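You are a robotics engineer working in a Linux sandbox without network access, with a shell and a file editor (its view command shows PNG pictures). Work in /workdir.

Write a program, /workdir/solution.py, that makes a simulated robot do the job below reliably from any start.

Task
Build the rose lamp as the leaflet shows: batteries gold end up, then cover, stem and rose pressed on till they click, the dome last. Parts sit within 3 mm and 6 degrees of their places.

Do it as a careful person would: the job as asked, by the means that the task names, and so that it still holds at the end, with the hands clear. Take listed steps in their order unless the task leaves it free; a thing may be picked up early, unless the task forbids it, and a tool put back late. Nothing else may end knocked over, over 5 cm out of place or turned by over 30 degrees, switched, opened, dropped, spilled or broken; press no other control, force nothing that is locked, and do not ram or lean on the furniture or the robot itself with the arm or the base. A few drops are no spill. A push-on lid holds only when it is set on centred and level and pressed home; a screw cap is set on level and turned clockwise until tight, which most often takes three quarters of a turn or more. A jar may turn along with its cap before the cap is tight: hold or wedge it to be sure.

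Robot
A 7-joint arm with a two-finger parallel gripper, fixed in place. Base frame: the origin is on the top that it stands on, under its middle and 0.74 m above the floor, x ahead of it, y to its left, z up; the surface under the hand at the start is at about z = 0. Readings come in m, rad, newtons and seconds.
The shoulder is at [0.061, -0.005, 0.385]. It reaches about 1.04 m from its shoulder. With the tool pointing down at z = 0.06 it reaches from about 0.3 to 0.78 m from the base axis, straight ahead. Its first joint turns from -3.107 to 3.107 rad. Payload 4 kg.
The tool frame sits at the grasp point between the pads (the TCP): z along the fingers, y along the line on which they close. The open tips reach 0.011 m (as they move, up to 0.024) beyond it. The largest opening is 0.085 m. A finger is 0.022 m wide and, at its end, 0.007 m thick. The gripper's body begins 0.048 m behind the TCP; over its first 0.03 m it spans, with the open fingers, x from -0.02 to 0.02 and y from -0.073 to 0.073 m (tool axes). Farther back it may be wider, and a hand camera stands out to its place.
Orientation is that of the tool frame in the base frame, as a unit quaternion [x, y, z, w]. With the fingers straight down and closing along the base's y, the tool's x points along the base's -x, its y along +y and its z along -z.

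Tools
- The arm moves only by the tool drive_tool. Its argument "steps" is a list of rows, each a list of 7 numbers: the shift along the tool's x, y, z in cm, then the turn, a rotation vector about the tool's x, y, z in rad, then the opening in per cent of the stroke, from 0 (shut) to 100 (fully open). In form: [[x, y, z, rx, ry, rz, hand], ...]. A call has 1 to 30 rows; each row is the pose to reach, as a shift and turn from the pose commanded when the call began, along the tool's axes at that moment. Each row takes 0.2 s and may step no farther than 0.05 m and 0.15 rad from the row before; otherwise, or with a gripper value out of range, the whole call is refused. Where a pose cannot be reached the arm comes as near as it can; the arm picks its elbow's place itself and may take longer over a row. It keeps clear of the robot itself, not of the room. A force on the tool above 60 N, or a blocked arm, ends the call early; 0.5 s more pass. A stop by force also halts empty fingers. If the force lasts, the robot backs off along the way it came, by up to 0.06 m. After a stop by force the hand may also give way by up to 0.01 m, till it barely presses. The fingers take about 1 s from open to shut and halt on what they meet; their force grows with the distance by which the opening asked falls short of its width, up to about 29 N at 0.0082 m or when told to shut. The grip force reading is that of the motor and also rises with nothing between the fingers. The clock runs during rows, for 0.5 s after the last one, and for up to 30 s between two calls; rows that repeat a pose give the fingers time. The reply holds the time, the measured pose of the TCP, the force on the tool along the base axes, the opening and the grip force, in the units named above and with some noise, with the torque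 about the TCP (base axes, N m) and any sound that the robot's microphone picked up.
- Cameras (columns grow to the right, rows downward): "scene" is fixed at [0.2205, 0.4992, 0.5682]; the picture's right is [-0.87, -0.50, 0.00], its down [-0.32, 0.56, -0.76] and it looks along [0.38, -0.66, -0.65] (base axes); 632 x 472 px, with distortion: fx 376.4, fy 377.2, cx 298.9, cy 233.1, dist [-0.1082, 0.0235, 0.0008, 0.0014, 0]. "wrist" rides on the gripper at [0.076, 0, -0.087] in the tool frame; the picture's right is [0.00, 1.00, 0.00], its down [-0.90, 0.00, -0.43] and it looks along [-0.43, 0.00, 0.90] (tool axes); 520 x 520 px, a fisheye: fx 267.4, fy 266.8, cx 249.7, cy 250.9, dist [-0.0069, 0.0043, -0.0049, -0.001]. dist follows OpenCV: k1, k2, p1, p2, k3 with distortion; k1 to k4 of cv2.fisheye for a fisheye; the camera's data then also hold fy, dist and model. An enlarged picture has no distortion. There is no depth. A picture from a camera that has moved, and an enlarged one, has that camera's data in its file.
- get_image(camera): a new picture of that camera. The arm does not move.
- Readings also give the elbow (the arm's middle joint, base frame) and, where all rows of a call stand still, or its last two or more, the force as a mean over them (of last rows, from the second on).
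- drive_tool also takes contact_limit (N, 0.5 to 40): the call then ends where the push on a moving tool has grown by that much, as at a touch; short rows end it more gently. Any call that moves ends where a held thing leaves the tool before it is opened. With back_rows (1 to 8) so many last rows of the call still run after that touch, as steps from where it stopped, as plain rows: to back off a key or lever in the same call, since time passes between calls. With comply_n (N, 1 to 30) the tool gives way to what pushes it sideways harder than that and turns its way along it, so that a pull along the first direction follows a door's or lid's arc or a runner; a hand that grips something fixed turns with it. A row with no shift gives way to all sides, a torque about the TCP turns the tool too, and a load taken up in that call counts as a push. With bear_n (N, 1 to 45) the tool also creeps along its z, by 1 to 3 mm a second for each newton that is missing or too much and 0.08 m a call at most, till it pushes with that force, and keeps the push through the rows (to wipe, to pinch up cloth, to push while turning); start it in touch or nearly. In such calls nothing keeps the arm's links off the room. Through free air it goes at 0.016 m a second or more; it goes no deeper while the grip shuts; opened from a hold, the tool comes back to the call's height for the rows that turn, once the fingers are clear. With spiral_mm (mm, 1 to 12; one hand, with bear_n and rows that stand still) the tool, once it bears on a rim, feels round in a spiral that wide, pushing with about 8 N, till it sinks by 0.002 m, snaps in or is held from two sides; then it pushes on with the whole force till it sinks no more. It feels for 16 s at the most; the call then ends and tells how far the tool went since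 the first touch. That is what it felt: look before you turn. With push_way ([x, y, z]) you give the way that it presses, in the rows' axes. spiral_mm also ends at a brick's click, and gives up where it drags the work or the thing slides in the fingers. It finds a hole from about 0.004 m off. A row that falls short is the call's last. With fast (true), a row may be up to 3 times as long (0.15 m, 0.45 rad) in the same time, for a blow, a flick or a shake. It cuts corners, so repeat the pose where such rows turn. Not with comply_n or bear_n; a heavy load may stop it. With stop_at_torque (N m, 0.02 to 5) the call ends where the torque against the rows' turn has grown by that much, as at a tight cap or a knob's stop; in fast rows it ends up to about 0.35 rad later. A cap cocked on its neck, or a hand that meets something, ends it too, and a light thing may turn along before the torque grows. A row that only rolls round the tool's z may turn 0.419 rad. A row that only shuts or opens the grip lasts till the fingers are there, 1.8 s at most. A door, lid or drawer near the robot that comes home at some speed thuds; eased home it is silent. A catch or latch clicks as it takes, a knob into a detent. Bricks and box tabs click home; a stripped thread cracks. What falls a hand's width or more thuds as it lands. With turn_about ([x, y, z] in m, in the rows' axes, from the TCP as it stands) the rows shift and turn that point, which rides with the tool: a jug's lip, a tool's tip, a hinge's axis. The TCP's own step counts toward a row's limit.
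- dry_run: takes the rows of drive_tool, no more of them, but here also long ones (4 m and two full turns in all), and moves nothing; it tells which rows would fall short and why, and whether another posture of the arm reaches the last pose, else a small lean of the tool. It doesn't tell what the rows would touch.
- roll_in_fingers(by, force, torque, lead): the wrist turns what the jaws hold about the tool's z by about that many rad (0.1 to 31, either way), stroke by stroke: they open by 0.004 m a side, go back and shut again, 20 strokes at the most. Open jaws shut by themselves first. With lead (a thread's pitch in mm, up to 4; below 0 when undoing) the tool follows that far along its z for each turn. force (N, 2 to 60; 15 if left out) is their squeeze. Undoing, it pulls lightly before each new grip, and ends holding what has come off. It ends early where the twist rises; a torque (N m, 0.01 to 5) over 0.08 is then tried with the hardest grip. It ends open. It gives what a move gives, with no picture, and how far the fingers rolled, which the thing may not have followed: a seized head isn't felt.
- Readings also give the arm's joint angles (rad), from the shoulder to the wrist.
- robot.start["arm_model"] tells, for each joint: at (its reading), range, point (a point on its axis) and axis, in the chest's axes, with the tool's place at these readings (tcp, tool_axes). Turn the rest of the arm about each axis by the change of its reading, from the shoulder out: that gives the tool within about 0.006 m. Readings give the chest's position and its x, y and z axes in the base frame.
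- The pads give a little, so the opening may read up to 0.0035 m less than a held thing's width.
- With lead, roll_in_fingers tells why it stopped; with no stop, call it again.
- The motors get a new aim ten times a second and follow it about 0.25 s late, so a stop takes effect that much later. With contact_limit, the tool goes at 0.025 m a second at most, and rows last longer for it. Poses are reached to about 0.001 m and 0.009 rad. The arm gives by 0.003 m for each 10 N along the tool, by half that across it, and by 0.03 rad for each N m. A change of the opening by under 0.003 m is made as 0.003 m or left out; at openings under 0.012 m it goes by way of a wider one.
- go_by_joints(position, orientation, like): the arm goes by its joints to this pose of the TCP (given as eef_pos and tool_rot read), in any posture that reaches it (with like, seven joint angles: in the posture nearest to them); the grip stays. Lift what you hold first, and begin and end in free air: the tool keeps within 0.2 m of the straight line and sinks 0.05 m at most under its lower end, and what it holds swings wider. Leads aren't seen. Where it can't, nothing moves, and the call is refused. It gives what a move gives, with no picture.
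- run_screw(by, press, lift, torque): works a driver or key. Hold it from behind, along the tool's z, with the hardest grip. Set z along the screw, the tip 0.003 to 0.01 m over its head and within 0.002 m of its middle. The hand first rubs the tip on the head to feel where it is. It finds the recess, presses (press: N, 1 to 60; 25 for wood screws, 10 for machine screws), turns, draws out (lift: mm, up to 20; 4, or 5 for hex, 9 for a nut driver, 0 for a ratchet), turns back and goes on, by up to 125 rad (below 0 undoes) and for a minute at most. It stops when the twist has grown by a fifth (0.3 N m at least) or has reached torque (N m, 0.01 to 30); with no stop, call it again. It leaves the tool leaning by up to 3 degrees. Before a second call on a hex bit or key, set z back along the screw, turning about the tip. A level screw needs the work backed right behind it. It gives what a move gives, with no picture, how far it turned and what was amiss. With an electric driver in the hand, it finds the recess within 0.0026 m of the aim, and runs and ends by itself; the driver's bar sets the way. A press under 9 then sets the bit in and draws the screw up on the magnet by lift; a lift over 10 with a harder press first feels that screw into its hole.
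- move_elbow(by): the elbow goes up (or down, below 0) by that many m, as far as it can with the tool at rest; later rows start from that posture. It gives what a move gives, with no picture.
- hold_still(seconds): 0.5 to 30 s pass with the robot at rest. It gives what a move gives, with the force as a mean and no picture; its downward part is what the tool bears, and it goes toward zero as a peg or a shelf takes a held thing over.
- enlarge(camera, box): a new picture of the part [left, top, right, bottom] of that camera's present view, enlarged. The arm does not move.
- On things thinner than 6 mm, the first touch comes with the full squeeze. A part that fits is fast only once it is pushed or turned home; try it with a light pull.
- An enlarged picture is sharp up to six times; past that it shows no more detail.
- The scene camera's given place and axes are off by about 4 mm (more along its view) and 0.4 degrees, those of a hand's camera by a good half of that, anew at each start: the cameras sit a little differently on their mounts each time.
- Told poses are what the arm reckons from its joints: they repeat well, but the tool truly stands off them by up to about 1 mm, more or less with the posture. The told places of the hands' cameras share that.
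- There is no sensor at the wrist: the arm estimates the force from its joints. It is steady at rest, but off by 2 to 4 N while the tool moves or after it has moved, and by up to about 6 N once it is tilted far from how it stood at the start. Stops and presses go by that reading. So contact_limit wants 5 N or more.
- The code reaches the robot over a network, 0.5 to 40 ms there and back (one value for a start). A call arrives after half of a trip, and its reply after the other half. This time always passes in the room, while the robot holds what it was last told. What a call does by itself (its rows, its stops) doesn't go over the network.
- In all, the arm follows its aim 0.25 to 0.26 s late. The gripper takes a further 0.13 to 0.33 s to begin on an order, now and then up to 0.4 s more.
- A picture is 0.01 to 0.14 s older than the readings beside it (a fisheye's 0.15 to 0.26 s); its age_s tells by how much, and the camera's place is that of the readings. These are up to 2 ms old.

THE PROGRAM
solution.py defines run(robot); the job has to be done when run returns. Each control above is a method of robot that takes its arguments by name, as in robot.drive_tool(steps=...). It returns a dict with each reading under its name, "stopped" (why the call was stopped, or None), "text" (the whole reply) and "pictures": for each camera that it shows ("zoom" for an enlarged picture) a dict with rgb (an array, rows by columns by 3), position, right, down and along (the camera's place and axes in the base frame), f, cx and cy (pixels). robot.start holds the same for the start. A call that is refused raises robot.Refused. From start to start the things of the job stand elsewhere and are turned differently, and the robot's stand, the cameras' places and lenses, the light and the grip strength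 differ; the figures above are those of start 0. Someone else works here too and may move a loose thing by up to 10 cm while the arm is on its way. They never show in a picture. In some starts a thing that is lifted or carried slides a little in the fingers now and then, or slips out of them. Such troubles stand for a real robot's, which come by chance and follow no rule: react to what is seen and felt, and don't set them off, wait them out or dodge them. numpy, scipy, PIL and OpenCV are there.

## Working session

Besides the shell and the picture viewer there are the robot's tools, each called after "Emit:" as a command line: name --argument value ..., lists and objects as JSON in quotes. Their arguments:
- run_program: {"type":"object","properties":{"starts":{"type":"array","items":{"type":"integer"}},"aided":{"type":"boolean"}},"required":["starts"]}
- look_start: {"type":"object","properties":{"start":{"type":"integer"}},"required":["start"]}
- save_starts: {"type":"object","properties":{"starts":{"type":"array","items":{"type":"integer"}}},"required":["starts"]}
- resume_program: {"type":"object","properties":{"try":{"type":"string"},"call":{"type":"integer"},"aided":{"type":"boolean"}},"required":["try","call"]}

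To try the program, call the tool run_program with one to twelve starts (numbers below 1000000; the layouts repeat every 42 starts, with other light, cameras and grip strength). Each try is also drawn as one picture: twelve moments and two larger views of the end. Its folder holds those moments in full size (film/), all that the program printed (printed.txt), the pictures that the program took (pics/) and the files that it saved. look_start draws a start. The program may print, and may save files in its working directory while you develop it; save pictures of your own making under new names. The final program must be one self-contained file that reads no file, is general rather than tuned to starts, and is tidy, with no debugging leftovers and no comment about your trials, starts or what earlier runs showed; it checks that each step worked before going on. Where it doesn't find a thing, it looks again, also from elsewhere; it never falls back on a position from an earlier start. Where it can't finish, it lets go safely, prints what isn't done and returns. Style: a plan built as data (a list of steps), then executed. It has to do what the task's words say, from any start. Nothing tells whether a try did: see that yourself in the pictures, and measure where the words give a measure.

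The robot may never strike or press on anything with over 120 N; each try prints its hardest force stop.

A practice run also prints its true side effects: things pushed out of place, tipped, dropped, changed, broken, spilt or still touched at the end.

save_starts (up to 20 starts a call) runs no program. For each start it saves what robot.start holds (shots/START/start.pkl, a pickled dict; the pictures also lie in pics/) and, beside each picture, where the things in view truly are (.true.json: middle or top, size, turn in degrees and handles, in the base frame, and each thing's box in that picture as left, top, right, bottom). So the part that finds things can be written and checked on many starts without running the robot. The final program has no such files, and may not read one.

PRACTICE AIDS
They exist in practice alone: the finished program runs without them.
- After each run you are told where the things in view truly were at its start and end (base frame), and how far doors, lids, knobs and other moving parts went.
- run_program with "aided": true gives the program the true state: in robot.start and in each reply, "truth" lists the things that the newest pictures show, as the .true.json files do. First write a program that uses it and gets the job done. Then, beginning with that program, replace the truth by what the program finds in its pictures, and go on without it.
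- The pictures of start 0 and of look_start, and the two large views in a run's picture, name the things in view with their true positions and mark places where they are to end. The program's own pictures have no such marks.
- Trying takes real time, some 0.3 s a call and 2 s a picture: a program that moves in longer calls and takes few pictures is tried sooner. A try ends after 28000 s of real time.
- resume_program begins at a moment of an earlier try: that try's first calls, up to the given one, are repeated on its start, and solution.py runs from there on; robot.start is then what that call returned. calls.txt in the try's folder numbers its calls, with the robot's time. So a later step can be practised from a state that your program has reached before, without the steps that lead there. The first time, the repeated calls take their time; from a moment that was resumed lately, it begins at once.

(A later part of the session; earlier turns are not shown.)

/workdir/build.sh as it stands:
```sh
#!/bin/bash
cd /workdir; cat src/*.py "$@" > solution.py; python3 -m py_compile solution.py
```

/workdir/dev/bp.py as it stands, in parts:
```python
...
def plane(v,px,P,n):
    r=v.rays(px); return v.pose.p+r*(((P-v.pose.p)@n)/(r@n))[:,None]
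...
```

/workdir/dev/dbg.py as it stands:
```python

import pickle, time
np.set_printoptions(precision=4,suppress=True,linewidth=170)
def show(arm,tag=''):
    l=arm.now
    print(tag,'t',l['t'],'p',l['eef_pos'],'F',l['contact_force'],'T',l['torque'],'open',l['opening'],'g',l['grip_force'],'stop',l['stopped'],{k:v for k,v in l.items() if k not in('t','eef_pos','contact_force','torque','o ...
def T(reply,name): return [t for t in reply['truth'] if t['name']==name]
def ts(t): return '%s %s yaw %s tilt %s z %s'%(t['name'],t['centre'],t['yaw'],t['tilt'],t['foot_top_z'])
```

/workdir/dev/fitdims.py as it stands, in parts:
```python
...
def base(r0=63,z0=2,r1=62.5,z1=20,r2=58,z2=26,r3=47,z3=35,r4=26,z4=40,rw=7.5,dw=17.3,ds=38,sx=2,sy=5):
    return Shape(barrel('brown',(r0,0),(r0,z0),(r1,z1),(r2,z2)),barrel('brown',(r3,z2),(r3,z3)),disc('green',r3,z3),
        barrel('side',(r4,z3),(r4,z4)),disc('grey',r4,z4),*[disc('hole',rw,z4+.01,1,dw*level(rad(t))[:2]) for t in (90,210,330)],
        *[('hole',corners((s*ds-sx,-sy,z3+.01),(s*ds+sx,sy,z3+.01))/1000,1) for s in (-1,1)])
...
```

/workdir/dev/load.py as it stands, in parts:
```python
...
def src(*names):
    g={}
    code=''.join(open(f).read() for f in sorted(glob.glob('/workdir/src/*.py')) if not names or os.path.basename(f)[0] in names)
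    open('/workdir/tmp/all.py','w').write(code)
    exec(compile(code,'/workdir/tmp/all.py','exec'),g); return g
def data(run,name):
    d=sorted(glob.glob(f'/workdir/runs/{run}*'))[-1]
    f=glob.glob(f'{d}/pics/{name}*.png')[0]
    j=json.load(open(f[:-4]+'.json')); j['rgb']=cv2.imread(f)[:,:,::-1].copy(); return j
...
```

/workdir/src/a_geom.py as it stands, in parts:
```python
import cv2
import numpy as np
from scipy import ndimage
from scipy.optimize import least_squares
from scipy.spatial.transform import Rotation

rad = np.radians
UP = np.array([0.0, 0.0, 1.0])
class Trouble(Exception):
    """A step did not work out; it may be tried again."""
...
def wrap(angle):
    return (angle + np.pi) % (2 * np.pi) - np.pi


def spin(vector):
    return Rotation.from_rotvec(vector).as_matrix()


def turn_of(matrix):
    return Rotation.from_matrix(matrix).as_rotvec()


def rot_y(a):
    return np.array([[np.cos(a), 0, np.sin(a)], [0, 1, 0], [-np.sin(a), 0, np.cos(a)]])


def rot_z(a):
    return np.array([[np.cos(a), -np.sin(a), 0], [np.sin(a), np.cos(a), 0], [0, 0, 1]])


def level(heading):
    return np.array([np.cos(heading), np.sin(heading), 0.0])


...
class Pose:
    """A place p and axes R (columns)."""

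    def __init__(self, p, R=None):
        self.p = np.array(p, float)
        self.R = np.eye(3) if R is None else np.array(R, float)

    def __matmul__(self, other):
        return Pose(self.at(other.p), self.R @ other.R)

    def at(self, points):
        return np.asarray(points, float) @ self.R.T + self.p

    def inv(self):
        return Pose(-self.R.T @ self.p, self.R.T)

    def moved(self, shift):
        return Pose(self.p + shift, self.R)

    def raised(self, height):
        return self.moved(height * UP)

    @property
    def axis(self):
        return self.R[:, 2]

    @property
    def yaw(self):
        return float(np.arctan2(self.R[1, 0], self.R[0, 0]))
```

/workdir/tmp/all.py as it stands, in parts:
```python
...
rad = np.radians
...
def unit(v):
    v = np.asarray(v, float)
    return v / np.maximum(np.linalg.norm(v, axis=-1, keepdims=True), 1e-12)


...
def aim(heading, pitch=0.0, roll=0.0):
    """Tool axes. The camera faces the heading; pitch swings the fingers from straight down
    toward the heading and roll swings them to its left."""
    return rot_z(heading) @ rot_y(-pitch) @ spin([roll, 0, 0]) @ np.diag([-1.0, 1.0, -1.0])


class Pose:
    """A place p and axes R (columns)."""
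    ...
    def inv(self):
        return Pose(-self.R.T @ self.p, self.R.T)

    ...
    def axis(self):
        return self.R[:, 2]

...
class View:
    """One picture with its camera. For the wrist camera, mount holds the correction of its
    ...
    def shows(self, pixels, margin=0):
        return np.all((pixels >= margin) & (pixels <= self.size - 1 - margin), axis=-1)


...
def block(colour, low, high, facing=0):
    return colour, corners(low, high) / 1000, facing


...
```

```bash
cd /workdir/dev && cat > it.py <<'E'
from load import *
g=src(); globals().update(g)
for s in range(0,31,3):
    d=pickle.load(open(f'/workdir/shots/{s}/start.pkl','rb')); v=View(d['pictures']['wrist'])
    tool=Pose(d['eef_pos'],Rotation.from_quat(d['tool_rot']).as_matrix())
    it=tool.inv()@v.told; print(s,it.p,it.R[:,2],v.f,v.centre,d['tool_rot'])
print(d.keys()); print(d['arm_model']['range'])
E
python3 it.py; head -c 600 /workdir/runs/009_start8/calls.txt; ls /workdir/runs/009_start8/pics | head -5; cat /workdir/runs/009_start8/pics/$(ls /workdir/runs/009_start8/pics | grep json | sed -n 4p)
```

```text
0 [ 0.0759 -0.0004 -0.0871] [-0.4299  0.0018  0.9029] [267.4 266.8] [249.7 250.9] [0.001, 1.0, 0.0, 0.0]
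3 [ 0.0756  0.0003 -0.0873] [-0.4294  0.0001  0.9031] [267.4 266.8] [249.7 250.9] [-0.001, 1.0, 0.0, 0.001]
6 [ 0.0761  0.0001 -0.0873] [-0.4301 -0.0006  0.9028] [267.4 266.8] [249.7 250.9] [0.0, 1.0, 0.001, 0.001]
9 [ 0.0755 -0.0003 -0.0868] [-0.4297 -0.0001  0.903 ] [267.4 266.8] [249.7 250.9] [0.0, 1.0, 0.0, 0.0]
12 [ 0.0752 -0.0006 -0.087 ] [-0.4296 -0.0005  0.903 ] [267.4 266.8] [249.7 250.9] [0.0, 1.0, 0.0, 0.0]
15 [ 0.0755 -0.0005 -0.0868] [-0.4297 -0.      0.903 ] [267.4 266.8] [249.7 250.9] [0.001, 1.0, 0.0, 0.0]
18 [ 0.0762 -0.0001 -0.0869] [-0.4297 -0.      0.903 ] [267.4 266.8] [249.7 250.9] [0.002, 1.0, 0.0, 0.0]
21 [ 0.0754 -0.0004 -0.087 ] [-0.4292 -0.0009  0.9032] [267.4 266.8] [249.7 250.9] [0.0, 1.0, 0.0, 0.0]
24 [ 0.0759 -0.0002 -0.0869] [-0.4301  0.001   0.9028] [267.4 266.8] [249.7 250.9] [-0.001, 1.0, 0.0, 0.0]
27 [ 0.0753 -0.0001 -0.0871] [-0.4309  0.0004  0.9024] [267.4 266.8] [249.7 250.9] [-0.001, 1.0, 0.0, 0.0]
30 [ 0.0757  0.0005 -0.087 ] [-0.4304 -0.0003  0.9026] [267.4 266.8] [249.7 250.9] [0.0, 1.0, 0.0, 0.0]
dict_keys(['stopped', 'text', 't', 'eef_pos', 'tool_rot', 'contact_force', 'torque', 'opening', 'grip_force', 'joint angles', 'elbow', 'chest position', 'chest axes', 'pictures', 'arm_model'])
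[[-3.05433, 3.05433], [-2.19911, 2.19911], [-3.05433, 3.05433], [0.03491, 2.53073], [-3.05433, 3.05433], [-2.04204, 2.04204], [-3.05433, 3.05433]]
1 4.0 s drive_tool
2 4.7 s drive_tool
3 4.7 s enlarge
4 7.3 s drive_tool
5 8.0 s drive_tool
6 8.0 s enlarge
7 10.4 s drive_tool
8 11.1 s drive_tool
9 11.1 s enlarge
10 15.2 s drive_tool
11 16.0 s drive_tool
12 16.0 s enlarge
13 21.8 s drive_tool
14 22.6 s drive_tool
15 22.6 s enlarge
16 25.3 s drive_tool
17 26.0 s drive_tool
18 26.0 s enlarge
19 27.9 s drive_tool
20 29.1 s drive_tool
21 30.0 s drive_tool
22 30.9 s drive_tool
23 31.8 s drive_tool
24 33.3 s drive_tool
25 34.8 s drive_tool
26 39.2 s drive_tool
27 40.3 s drive_tool
28 41.2 s drive_tool
29 42.1 s drive_tool
30 43.0 s drive_tool
31 000_scene.json
000_scene.png
000_wrist.json
000_wrist.png
003_zoom.json
{"position": [0.4037, 0.1412, 0.3059], "right": [-0.429, -0.9033, 0.0043], "down": [-0.8133, 0.3883, 0.4333], "along": [-0.3931, 0.1823, -0.9012], "f": 1158.0, "cx": 265.5, "cy": 488.5, "age_s": 0.218}
```

```bash
cd /workdir && cp -r src tmp/src_old && python3 - <<'E'
import re
s=open('src/a_geom.py').read()
s=s.replace('''import cv2
import numpy as np
from scipy import ndimage
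from scipy.optimize import least_squares
from scipy.spatial.transform import Rotation
''','''"""Builds the rose lamp: finds the parts with the wrist camera and fits them as the leaflet shows."""
from collections import namedtuple
from functools import lru_cache
from itertools import product

import cv2
import numpy as np
from scipy.spatial.transform import Rotation
''')
s=s.replace('''    @property
    def yaw(self):
        return float(np.arctan2(self.R[1, 0], self.R[0, 0]))
''','''    @property
    def yaw(self):
        return float(np.arctan2(self.R[1, 0], self.R[0, 0]))


ORIGIN = Pose([0, 0, 0])


def line(a, b, stride=0.03, twist=0.12):
    """Evenly spaced poses from a (left out) to b."""
    turn = turn_of(a.R.T @ b.R)
    n = int(max(1, np.ceil(np.linalg.norm(b.p - a.p) / stride), np.ceil(np.linalg.norm(turn) / twist)))
    return [Pose(a.p + (b.p - a.p) * k / n, a.R @ spin(turn * k / n)) for k in range(1, n + 1)]


def solid(pose, low, high, rounded=False):
    """A block, or a cylinder along z, from low to high in the axes of a pose.
    It is kept as slabs: rows of a normal, the offset of the middle and half the thickness."""
    half = np.abs(np.subtract(high, low)) / 2
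    normals, halves = np.eye(3), half
    if rounded:
        normals = np.array([level(t) for t in np.arange(6) * np.pi / 6] + [UP])
        halves = [half[0]] * 6 + [half[2]]
    normals = normals @ pose.R.T
    return np.column_stack([normals, normals @ pose.at(np.add(low, high) / 2), halves])


def skin(low, high, step):
    """Points on the faces of a block."""
    ticks = [np.linspace(a, b, int(np.ceil(abs(b - a) / step)) + 1) for a, b in zip(low, high)]
    points = np.stack(np.meshgrid(*ticks), -1).reshape(-1, 3)
    return points[np.any(np.isclose(points, low) | np.isclose(points, high), axis=1)]


class Solids:
    """Several solids, to keep away from or to be hidden by."""

    def __init__(self, solids):
        slabs = np.vstack(solids)
        self.normals, self.offsets, self.halves = slabs[:, :3].T, slabs[:, 3], slabs[:, 4]
        self.first = np.cumsum([0] + [len(s) for s in solids[:-1]])

    def gap(self, points):
        """How far each point is from the nearest solid, at the least."""
        outside = np.abs(points @ self.normals - self.offsets) - self.halves
        return np.maximum.reduceat(outside, self.first, axis=1).min(axis=1)

    def hide(self, eye, points, margin=0.0008):
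        """Which points lie in or behind a solid as seen from the eye."""
        start, way = eye @ self.normals - self.offsets, (points - eye) @ self.normals + 1e-12
        a, b = (-self.halves - margin - start) / way, (self.halves + margin - start) / way
        enter = np.maximum.reduceat(np.minimum(a, b), self.first, axis=1)
        leave = np.minimum.reduceat(np.maximum(a, b), self.first, axis=1)
        return np.any((enter < leave) & (enter < 1) & (enter > 0), axis=1)
''')
open('src/a_geom.py','w').write(s)
E
cat > src/b_arm.py <<'E'


# ---------------------------------------------------------------- the arm

STROKE = 0.085
PAD = 0.011  # half the width of a finger
CAMERA = Pose([0.076, 0, -0.087], rot_y(-np.arcsin(0.43)) @ rot_z(np.pi / 2))


def tip_reach(opening):
    """How far the fingertips reach beyond the TCP; they swing forward as they shut."""
    return np.sqrt(0.0575 ** 2 - (opening / 2 - 0.0057) ** 2) - 0.0333


def hand_blocks(opening):
    """The fingers and the palm as blocks in the tool's axes: low corner, high corner, fineness."""
    y, z = opening / 2, tip_reach(opening)
    links = ((PAD, 0.0075, 0.0, 0.038, 0.005), (0.012, 0.015, 0.014, 0.04, 0.007), (0.015, 0.031, 0.034, 0.06, 0.01))
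    blocks = [((-x, side * y, z - far), (x, side * (y + thick), z - near), step)
              for side in (-1, 1) for x, thick, near, far, step in links]
    wide = 0.058 + 0.35 * y
    return blocks + [((-0.02, -wide, -0.095), (0.02, wide, -0.048), 0.02)]


@lru_cache(maxsize=None)
def hand_points(opening):
    """Points on the hand, its camera and the wrist, and the room that each of them needs."""
    blocks = hand_blocks(opening) + [((-0.06, -0.043, -0.15), (0.04, 0.043, -0.07), 0.02),
                                     ((-0.045, -0.045, -0.36), (0.045, 0.045, -0.15), 0.024),
                                     ((0.04, -0.022, -0.125), (0.105, 0.022, -0.075), 0.02),
                                     ((0.04, -0.05, -0.185), (0.09, 0.05, -0.14), 0.024)]
    skins = [skin(*block) for block in blocks]
    rooms = [np.full(len(points), 0.6 * (block[2] - 0.005)) for points, block in zip(skins, blocks)]
    return np.vstack(skins), np.concatenate(rooms)


class Chain:
    """Closed-form kinematics of the arm with its elbow straight up."""

    def __init__(self, start):
        model = start["arm_model"]
        points = np.array(model["point"])
        self.shoulder = np.array(start["chest position"]) + [points[0][0], points[0][1], 0.0]
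        self.upper = np.linalg.norm(points[3] - points[1])
        self.fore = np.linalg.norm(points[5] - points[3])
        self.hand = np.linalg.norm(np.array(model["tcp"]) - points[5])
        self.low, self.high = np.array(model["range"]).T

    def pose(self, q):
        R = rot_z(q[0]) @ rot_y(q[1])
        p = self.shoulder + self.upper * R[:, 2]
        R = R @ rot_z(-q[2]) @ rot_y(q[3])
        p = p + self.fore * R[:, 2]
        R = R @ rot_z(-q[4]) @ rot_y(q[5]) @ rot_z(np.pi - q[6])
        return Pose(p + self.hand * R[:, 2], R)

    def joints(self, pose):
        """Joint angles for a tool pose, or None beyond the reach."""
        w = pose.p - self.hand * pose.axis - self.shoulder
        far = np.linalg.norm(w)
        bend = (far ** 2 - self.upper ** 2 - self.fore ** 2) / (2 * self.upper * self.fore)
        if abs(bend) >= 1:
            return None
        q1, q4 = np.arctan2(w[1], w[0]), np.arccos(bend)
        q2 = np.arccos(w[2] / far) - np.arctan2(self.fore * np.sin(q4), self.upper + self.fore * bend)
        M = (rot_z(q1) @ rot_y(q2 + q4)).T @ pose.R
        return np.array([q1, q2, 0.0, q4, -np.arctan2(M[1, 2], M[0, 2]), np.arccos(np.clip(M[2, 2], -1, 1)),
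                         wrap(np.pi - np.arctan2(M[2, 1], -M[2, 0]))])

    def ease(self, pose):
        """How far (rad) a pose is from the ends of the joints and from singular postures."""
        q = self.joints(pose)
        if q is None:
            return -1.0
        wrist = pose.p - self.hand * pose.axis - self.shoulder
        return min(np.min(q - self.low), np.min(self.high - q), q[3] - 0.25, q[5] - 0.15, 2.2 - abs(q[4]),
                   1.9 - abs(q[0]), 5 * (np.hypot(*wrist[:2]) - 0.2))

    def inward(self, point):
        """The heading from a point to the arm's base."""
        return float(np.arctan2(self.shoulder[1] - point[1], self.shoulder[0] - point[0]))

    def arc(self, a, b):
        """Poses from a to b along which the joints turn evenly and the height changes evenly."""
        qa, qb = self.joints(a), self.joints(b)
        if qa is None or qb is None:
            return None
        n = 1 + int(np.abs(qb - qa).max() / 0.25)
        while True:
            shares = np.linspace(0, 1, n + 1)
            path = [self.pose(qa + s * (qb - qa)) for s in shares]
            path = [pose.raised(a.p[2] + s * (b.p[2] - a.p[2]) - pose.p[2]) for s, pose in zip(shares, path)]
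            longest = max(max(np.linalg.norm(u.p - v.p) / 0.035, np.linalg.norm(turn_of(u.R.T @ v.R)) / 0.13)
                          for u, v in zip(path, path[1:]))
            if longest <= 1:
                return path[1:]
            n = int(n * longest) + 1


class Arm:
    """Moves the tool through poses and keeps the newest readings."""

    def __init__(self, robot):
        self.robot = robot
        self.chain = Chain(robot.start)
        self.now = robot.start
        self.asked = STROKE
        self.clicked = False

    @property
    def pose(self):
        return Pose(self.now["eef_pos"], Rotation.from_quat(self.now["tool_rot"]).as_matrix())

    @property
    def q(self):
        return np.array(self.now["joint angles"])

    @property
    def opening(self):
        return self.now["opening"]

    def drive(self, poses, **options):
        """One call through the poses. Tells why it was stopped, if it was."""
        back = self.pose.inv()
        hand = float(np.clip(100 * self.asked / STROKE, 0, 100))
        steps = [[*map(float, 100 * step.p), *map(float, turn_of(step.R)), hand] for step in (back @ p for p in poses)]
        self.now = self.robot.drive_tool(steps=steps, **options)
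        self.clicked |= any(sound in str(self.now.get("heard")) for sound in ("snap", "click"))
        return self.now["stopped"]

    def follow(self, path):
        """Drives through the poses, in as few calls as the rows' limits allow."""
        while path:
            here = self.pose
            path = line(here, path[0], 0.048, 0.145) + path[1:]
            n = 1
            while n < min(30, len(path)) and np.linalg.norm(turn_of(here.R.T @ path[n].R)) < 2.9:
                n += 1
            if self.drive(path[:n]):
                raise Trouble("the arm was stopped: %s" % self.now["stopped"])
            path = path[n:]

    def go(self, pose, stride=0.03):
        self.follow(line(self.pose, pose, stride) + [pose])

    def feel(self, pose, limit, stride):
        """Creeps toward a pose till the push on the tool has grown by the limit. Tells whether it did."""
        path = line(self.pose, pose, stride) + [pose]
        return any(self.drive(path[k:k + 30], contact_limit=limit) for k in range(0, len(path), 30))

    def unwind(self, pose):
        """Goes to a pose by the joints, ending with the elbow straight up."""
        self.now = self.robot.go_by_joints(position=pose.p.tolist(), like=self.chain.joints(pose).tolist(),
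                                           orientation=Rotation.from_matrix(pose.R).as_quat().tolist())

    def grip(self, opening):
        self.asked = min(opening, STROKE)
        self.drive([self.pose] * 2)
        return self.opening
E
python3 - <<'E'
import sys; sys.path.insert(0,'/workdir/dev')
from load import *
g=src('a','b'); print(g['CAMERA'].R.T, len(g['hand_points'](0.03)[0]))
E
```

```text
[[ 0.      1.      0.    ]
 [-0.9028  0.     -0.43  ]
 [-0.43    0.      0.9028]] 1094
```

```bash
cd /workdir && cat > src/c_cam.py <<'E'


# ---------------------------------------------------------------- pictures

def soft(x, width):
    return np.clip(0.5 + x / (2 * width), 0, 1)


def sample(image, pixels):
    pixels = pixels.astype(np.float32)
    return cv2.remap(image, pixels[..., 0], pixels[..., 1], cv2.INTER_LINEAR, borderMode=cv2.BORDER_REPLICATE)


# How much a pixel looks like a colour, from a = log(red / green), b = log(blue / green) and its brightness.
COLOURS = {
    "green": lambda a, b, v: soft(np.minimum(-a, 0.02 - b) - 0.07, 0.05) * soft(-a - b - 0.14, 0.06),
    "red": lambda a, b, v: soft(a - 0.75, 0.15) * soft(a - b - 0.6, 0.15) * soft(b + 0.45, 0.15),
    "gold": lambda a, b, v: soft(-b - 0.55, 0.12) * soft(a + 0.08, 0.05) * soft(0.6 - a, 0.1) * soft(v - 0.3, 0.1),
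    "navy": lambda a, b, v: soft(0.55 - v, 0.1) * soft(b - a + 0.05, 0.08) * soft(b + 0.12, 0.06),
    "brown": lambda a, b, v: soft(a - 0.24, 0.06) * soft(0.75 - a, 0.1) * soft(b + 0.55, 0.1) * soft(0.85 - v, 0.1),
    "grey": lambda a, b, v: soft(0.13 - np.abs(a), 0.05) * soft(0.17 - np.abs(b), 0.05) * soft(0.7 - v, 0.1),
    "hole": lambda a, b, v: soft(0.24 - v, 0.08),
    "board": lambda a, b, v: soft(b + 0.06, 0.03) * soft(b - a - 0.01, 0.03) * soft(0.2 - b, 0.05) * soft(v - 0.3, 0.08),
    "paper": lambda a, b, v: soft(b + 0.16, 0.04) * soft(a - b - 0.02, 0.03) * soft(v - 0.6, 0.1),
    "table": lambda a, b, v: soft(-b - 0.17, 0.03) * soft(b + 0.5, 0.06) * soft(a - 0.04, 0.03) * soft(v - 0.45, 0.1),
}


class View:
    """One picture with its camera. For the wrist camera, mount holds the correction of its told place
    (first three numbers) and axes (last three), and opening tells where the fingers hide things."""

    def __init__(self, data, mount=None, opening=None):
        self.rgb = np.asarray(data["rgb"])
        u, _, v = np.linalg.svd(np.column_stack([data["right"], data["down"], data["along"]]))
        self.told = Pose(data["position"], u @ v)
        self.mount = mount
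        tool = self.told @ CAMERA.inv()
        self.hand = [] if opening is None else [solid(tool, low, high) for low, high, _ in hand_blocks(opening)]
        self.f = np.array([data["f"], data.get("fy", data["f"])])
        self.centre = np.array([data["cx"], data["cy"]])
        self.model = data.get("model")
        self.dist = np.array(data["dist"], float) if self.model else None
        self.size = np.array(self.rgb.shape[1::-1])
        self.maps = {}

    @property
    def pose(self):
        return self.told if self.mount is None else self.told @ Pose(self.mount[:3], spin(self.mount[3:]))

    def pixels(self, points, pose=None):
        pose = pose or self.pose
        v = (np.asarray(points, float) - pose.p) @ pose.R
        if self.model == "fisheye":
            r = np.maximum(np.linalg.norm(v[..., :2], axis=-1, keepdims=True), 1e-12)
            t = np.minimum(np.arctan2(r, v[..., 2:]), 1.45)
            xy = v[..., :2] / r * t * (1 + sum(k * t ** (2 * i + 2) for i, k in enumerate(self.dist)))
        else:
            xy = v[..., :2] / np.maximum(v[..., 2:], 1e-4)
        return xy * self.f + self.centre

    def rays(self, pixels):
        xy = (np.asarray(pixels, float) - self.centre) / self.f
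        if self.model == "fisheye":
            r = t = np.maximum(np.linalg.norm(xy, axis=-1, keepdims=True), 1e-12)
            for _ in range(5):
                t = r / (1 + sum(k * t ** (2 * i + 2) for i, k in enumerate(self.dist)))
            v = np.concatenate([xy / r * np.sin(t), np.cos(t)], -1)
        else:
            v = unit(np.concatenate([xy, np.ones_like(xy[..., :1])], -1))
        return v @ self.pose.R.T

    def ground(self, pixels, height):
        """Where the rays through these pixels meet a level plane."""
        rays, eye = self.rays(pixels), self.pose.p
        return eye + rays * (height - eye[2]) / np.minimum(rays[..., 2:], -1e-3)

    def shows(self, pixels, margin=0):
        return np.all((pixels >= margin) & (pixels <= self.size - 1 - margin), axis=-1)

    def colour(self, name):
        """How much each pixel looks like a colour, from 0 to 1."""
        if name not in self.maps:
            rgb = cv2.GaussianBlur(self.rgb.astype(np.float32), (0, 0), 0.8) + 4
            a, b = np.log(rgb[..., 0] / rgb[..., 1]), np.log(rgb[..., 2] / rgb[..., 1])
            light = rgb.max(axis=2) / max(np.percentile(rgb[::4, ::4, 0], 90), 130)
            self.maps[name] = (COLOURS[name](a, b, light) if name in COLOURS else 0 * a).astype(np.float32)
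        return self.maps[name]

    def clear(self):
        """The pixels that show the room, not the hand or the rim of the lens."""
        if "clear" not in self.maps:
            grid = np.stack(np.meshgrid(*[np.arange(1.5, n, 4) for n in self.size]), -1)
            rays, eye = self.rays(grid).reshape(-1, 3), self.told.p
            clear = rays @ self.told.axis > np.cos(rad(58))
            if self.hand:
                clear &= ~Solids(self.hand).hide(eye, eye + rays, 0.002)
            self.maps["clear"] = cv2.resize(clear.reshape(grid.shape[:2]).astype(np.uint8), self.rgb.shape[1::-1]) > 0
        return self.maps["clear"]


class Eye:
    """The wrist camera. Its pictures lag, so the arm rests a moment before each."""

    def __init__(self, arm):
        self.arm = arm
        self.mount = np.zeros(6)
        self.lens = View(arm.robot.start["pictures"]["wrist"])

    def whole(self):
        self.arm.follow([self.arm.pose])
        return View(self.arm.robot.get_image(camera="wrist")["pictures"]["wrist"], self.mount, self.arm.opening)

    def zoom(self, point, radius):
        """An enlarged picture of the ball of this radius round a point."""
        self.arm.follow([self.arm.pose])
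        camera = self.arm.pose @ CAMERA
        half = np.clip(self.lens.f[0] * radius / np.linalg.norm(point - camera.p), 40, 170)
        middle = np.clip(self.lens.pixels(point, camera), half, self.lens.size - 1 - half)
        box = [int(round(x)) for x in (*(middle - half), *(middle + half))]
        return View(self.arm.robot.enlarge(camera="wrist", box=box)["pictures"]["zoom"], self.mount, self.arm.opening)
E
cat > src/d_shape.py <<'E'


# ---------------------------------------------------------------- shapes and their outlines

def ring(radius, z, at=(0.0, 0.0)):
    t = np.linspace(0, 2 * np.pi, 48, endpoint=False)
    return np.column_stack([at[0] + radius * np.cos(t), at[1] + radius * np.sin(t), np.full(len(t), z)])


def barrel(colour, *profile):
    """A convex solid of revolution from its (radius, height) corners, in mm."""
    return colour, np.vstack([ring(r, z) for r, z in profile]) / 1000, 0


def disc(colour, radius, z, facing=1, at=(0.0, 0.0)):
    """A round mark that is seen from above (facing 1) or from below (-1), in mm."""
    return colour, ring(radius, z, at) / 1000, facing


def block(colour, low, high, facing=0):
    return colour, np.array(list(product(*zip(low, high)))) / 1000, facing


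def sheet(colour, outline):
    """A flat figure in the y-z plane, from one half of its outline, in mm."""
    yz = np.vstack([outline, np.array(outline)[::-1] * [-1, 1]])
    return colour, np.column_stack([np.zeros(len(yz)), yz]) / 1000, None


class Shape:
    """A thing drawn as coloured patches (colour, points, facing), stacked along its z axis.
    A patch is the hull of its points; one with facing None is a flat polygon."""

    def __init__(self, *patches):
        self.colours = np.array([patch[0] for patch in patches] + [""])
        self.facing = [patch[2] for patch in patches]
        self.points = np.vstack([patch[1] for patch in patches])
        self.first = np.cumsum([0] + [len(patch[1]) for patch in patches])
        self.height = np.array([patch[1][:, 2].mean() for patch in patches])

    def draw(self, pixels, eye_height, size):
        """From its points' pixels: a picture of patch numbers (-1 outside) and each patch's border."""
        pixels = np.clip(pixels, -3000, 3000)
        labels = np.full(size[::-1], -1, np.int16)
        borders = []
        for k in np.argsort(-np.abs(self.height - eye_height), kind="stable"):
            if self.facing[k] and self.facing[k] * (eye_height - self.height[k]) <= 0:
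                continue
            index = np.arange(self.first[k], self.first[k + 1])
            if self.facing[k] is not None:
                index = index[cv2.convexHull(pixels[index].astype(np.float32), returnPoints=False)[:, 0]]
            cv2.fillPoly(labels, [np.round(pixels[index] * 16).astype(np.int32)], int(k), shift=4)
            borders.append((k, index))
        return labels, borders

    def stamp(self, view, pose, floor=0.0):
        """The part of a picture round the thing, as slices, and the patch numbers there."""
        points = pose.at(self.points)
        points[:, 2] = np.maximum(points[:, 2], floor)
        pixels, eye = view.pixels(points), view.pose.p
        margin = 2 + 0.005 * view.f[0] / np.linalg.norm(pose.p - eye)
        low = np.clip(pixels.min(axis=0) - margin, 0, view.size - 1).astype(int)
        high = np.clip(pixels.max(axis=0) + margin + 1, low + 1, view.size).astype(int)
        labels, _ = self.draw(pixels - low, (eye - pose.p) @ pose.axis, tuple(high - low))
        return (slice(low[1], high[1]), slice(low[0], high[0])), labels

    def outline(self, view, pose, blockers=(), spacing=5.0):
        """Points on the visible borders between colours: their places on the thing, their outward
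        normals in the picture and the colours inside and outside."""
        pixels, eye = np.clip(view.pixels(pose.at(self.points)), -3000, 3000), view.pose.p
        labels, borders = self.draw(pixels, (eye - pose.p) @ pose.axis, tuple(view.size))
        rank = np.full(len(self.colours), -1)
        rank[[k for k, _ in borders]] = np.arange(len(borders))
        rows = []
        for k, i in borders:
            j = np.roll(i, -1)
            edge = pixels[j] - pixels[i]
            length = np.linalg.norm(edge, axis=1)
            ends = np.cumsum(length)
            marks = np.arange(spacing / 2, ends[-1], spacing)
            side = np.searchsorted(ends, marks)
            rest = ((ends[side] - marks) / length[side])[:, None]
            sense = np.sign(np.sum(pixels[i, 0] * pixels[j, 1] - pixels[j, 0] * pixels[i, 1]))
            rows.append(np.column_stack([self.points[i[side]] * rest + self.points[j[side]] * (1 - rest),
                                         sense * unit(edge[side][:, ::-1] * [1, -1]), np.full(len(side), k)]))
        rows = np.vstack(rows)
        at = view.pixels(pose.at(rows[:, :3]))
        keep = view.shows(at, 6)
        if view.hand or blockers:
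            keep &= ~Solids([*view.hand, *blockers]).hide(eye, pose.at(rows[:, :3]))
        local, normal, patch, at = rows[keep, :3], rows[keep, 3:5], rows[keep, 5].astype(int), at[keep]
        inner, outer = (labels[tuple(np.round(at + s * normal).astype(int).T[::-1])] for s in (-2, 2))
        keep = (inner == patch) & (self.colours[outer] != self.colours[patch]) & (rank[outer] < rank[patch])
        return local[keep], normal[keep], self.colours[patch[keep]], self.colours[outer[keep]]


def find_edges(view, at, normal, inside, outside, reach):
    """Searches along each normal for the border. Gives its offset in pixels and its strength."""
    width = 2 if reach <= 4 else 4
    steps = np.arange(-reach - width - 1, reach + width + 2, dtype=np.float32)
    tangent = normal[:, ::-1] * [1, -1]
    lines = at[:, None] + steps[None, :, None] * normal[:, None]

    def jump(profile):
        total = np.cumsum(profile, axis=1)
        n = len(steps) - 2 * width
        before = total[:, width - 1:width - 1 + n] - total[:, :n] + profile[:, :n]
        return (total[:, 2 * width:] - total[:, width:width + n] - before) / width

    rgb = sum(sample(view.rgb, lines + s * tangent[:, None]).astype(np.float32) for s in (-1.5, 0, 1.5)) / 3
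    contrast = np.linalg.norm(jump(rgb), axis=2)
    fits = np.zeros(lines.shape[:2], np.float32)
    for names, sign in ((inside, -1), (outside, 1)):
        for name in set(names) & set(COLOURS):
            fits[names == name] += sign * sample(view.colour(name), lines[names == name])
    offsets = steps[width:-width]
    score = (np.clip(jump(fits), -0.1, 1) + 0.15) * np.sqrt(contrast) * np.exp(-0.4 * (offsets / (reach + 1)) ** 2)
    rows = np.arange(len(at))
    best = 1 + np.argmax(score[:, 1:-1], axis=1)
    for _ in range(2):
        near = np.clip(best[:, None] + [-1, 0, 1], 1, len(offsets) - 2)
        best = near[rows, np.argmax(contrast[rows[:, None], near], axis=1)]
    left, peak, right = (contrast[rows, best + s] for s in (-1, 0, 1))
    shift = np.clip(0.5 * (left - right) / np.minimum(left - 2 * peak + right, -1e-3), -1, 1)
    strength = soft(peak - 14, 8) * (peak >= np.maximum(left, right)) * soft(score[rows, best] - 1.2, 1.0)
    return offsets[best] + shift, strength


def fit_outline(shape, pose, views, leeway, frame=None, reach=0.006, blockers=(), mount=None):
    """Moves a shape till its outline lies on the edges in the pictures.

    leeway tells how far the given pose may be off: shifts along and turns about the axes of the
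    frame. With mount, the wrist camera's correction is fitted too, in place.
    Gives the pose and the share of the outline that lies on an edge."""
    frame = frame or Pose(pose.p)
    scale = np.array([*leeway, *([0.003] * 3 + [0.005] * 3 if mount is not None else [])], float)
    x = np.zeros(len(scale))
    if mount is not None:
        x[6:] = mount / scale[6:]

    def place(x):
        step = x * scale
        if mount is not None:
            mount[:] = step[6:]
        return frame @ Pose(step[:3], spin(step[3:6])) @ frame.inv() @ pose

    def misses(x):
        now = place(x)
        return np.concatenate([np.sum((view.pixels(now.at(local)) - goal) * normal, axis=1)
                               for view, local, normal, goal in edges])

    for span in [reach / 2 ** k for k in range(6) if reach / 2 ** k > 0.0006] + [0.0005]:
        now, edges, strength, spread = place(x), [], [], []
        for view in views:
            local, normal, inside, outside = shape.outline(view, now, blockers)
            if len(local):
                per_metre = view.f[0] / np.linalg.norm(now.at(local.mean(axis=0)) - view.pose.p)
                pixels = int(np.clip(round(span * per_metre), 3, 60))
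                at = view.pixels(now.at(local))
                offset, found = find_edges(view, at, normal, inside, outside, pixels)
                edges.append((view, local, normal, at + normal * offset[:, None]))
                strength += list(found)
                spread += [max(0.7, pixels / 5)] * len(found)
        if len(strength) < 12:
            return now, 0.0
        strength, spread = np.array(strength), np.array(spread)
        for widen in (3.0, 1.5, 1.0, 1.0):
            miss = misses(x) / spread
            slope = np.column_stack([(misses(x + 1e-3 * e) / spread - miss) / 1e-3 for e in np.eye(len(x))])
            weight = 0.25 * strength / (1 + (miss / widen) ** 2) ** 1.5
            x = x - np.linalg.solve(slope.T @ (slope * weight[:, None]) + np.eye(len(x)), slope.T @ (weight * miss) + x)
    return place(x), float(np.mean((strength > 0.3) & (np.abs(misses(x)) < 1.5)))
E
cat > dev/e5.py <<'E'
def run(robot):
    a=Arm(robot); e=Eye(a); ch=a.chain
    tr={}
    for t in robot.start['truth']: tr.setdefault(t['name'],[]).append(t)
    c=np.array(tr['battery cover'][0]['centre']); y=rad(tr['battery cover'][0]['yaw'])
    L=tr['leaf pick'][0]; y=rad(L['yaw'])
    B=Pose([*(c-rot_z(y)@[0.045,0.1,0])[:2],0],rot_z(y))
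    mid=B.at([0.06,-0.03,0]); bear=ch.inward(mid)+np.pi
    a.go(a.pose.raised(max(0,0.36-a.pose.p[2])))
    def to(P,h):
        here=a.pose; u=here.raised(max(0,h-here.p[2])); v=P.raised(max(0,h-P.p[2]))
        a.follow(line(here,u)+ch.arc(u,v)+line(v,P))
    for k,(db,dh) in enumerate(((-0.25,1.2),(0,0),(0.25,-1.2))):
        p=ch.shoulder*[1,1,0]+0.5*level(bear+db)+0.33*UP
        P=Pose(p,aim(ch.inward(p)+dh))
        if k==0: a.unwind(P.raised(0.03)); show(a,'unwound'); print(a.q); a.go(P)
        else: to(P,0)
        e.whole(); print(a.q)
    for x,y in ((-0.1,0.06),(-0.1,-0.18),(0.1,-0.18),(0.1,0.06),(0.3,0.0)):
        p=B.at([x,y,0])
        for lean in (0,0.3,0.6):
            R=aim(ch.inward(p),-lean); P=Pose(p-0.22*R[:,2],R)
            if ch.ease(P)>0.15: break
        to(P.raised(max(0,0.2-P.p[2])),0.2); e.whole(); print(lean,a.q)
    b=np.array(tr['lamp base'][0]['centre'])*[1,1,0]; h=ch.inward(b)
    for dh,z in ((-2.1,0.17),(0,0.17),(2.1,0.17)):
        P=Pose(b+z*UP,aim(h+dh))
        if ch.ease(P)>0: to(P,0.17); e.zoom(b+0.03*UP,0.06)
E
rm src/e_kit.py; ./build.sh dev/dbg.py dev/e5.py
```

```text
(no output)
```

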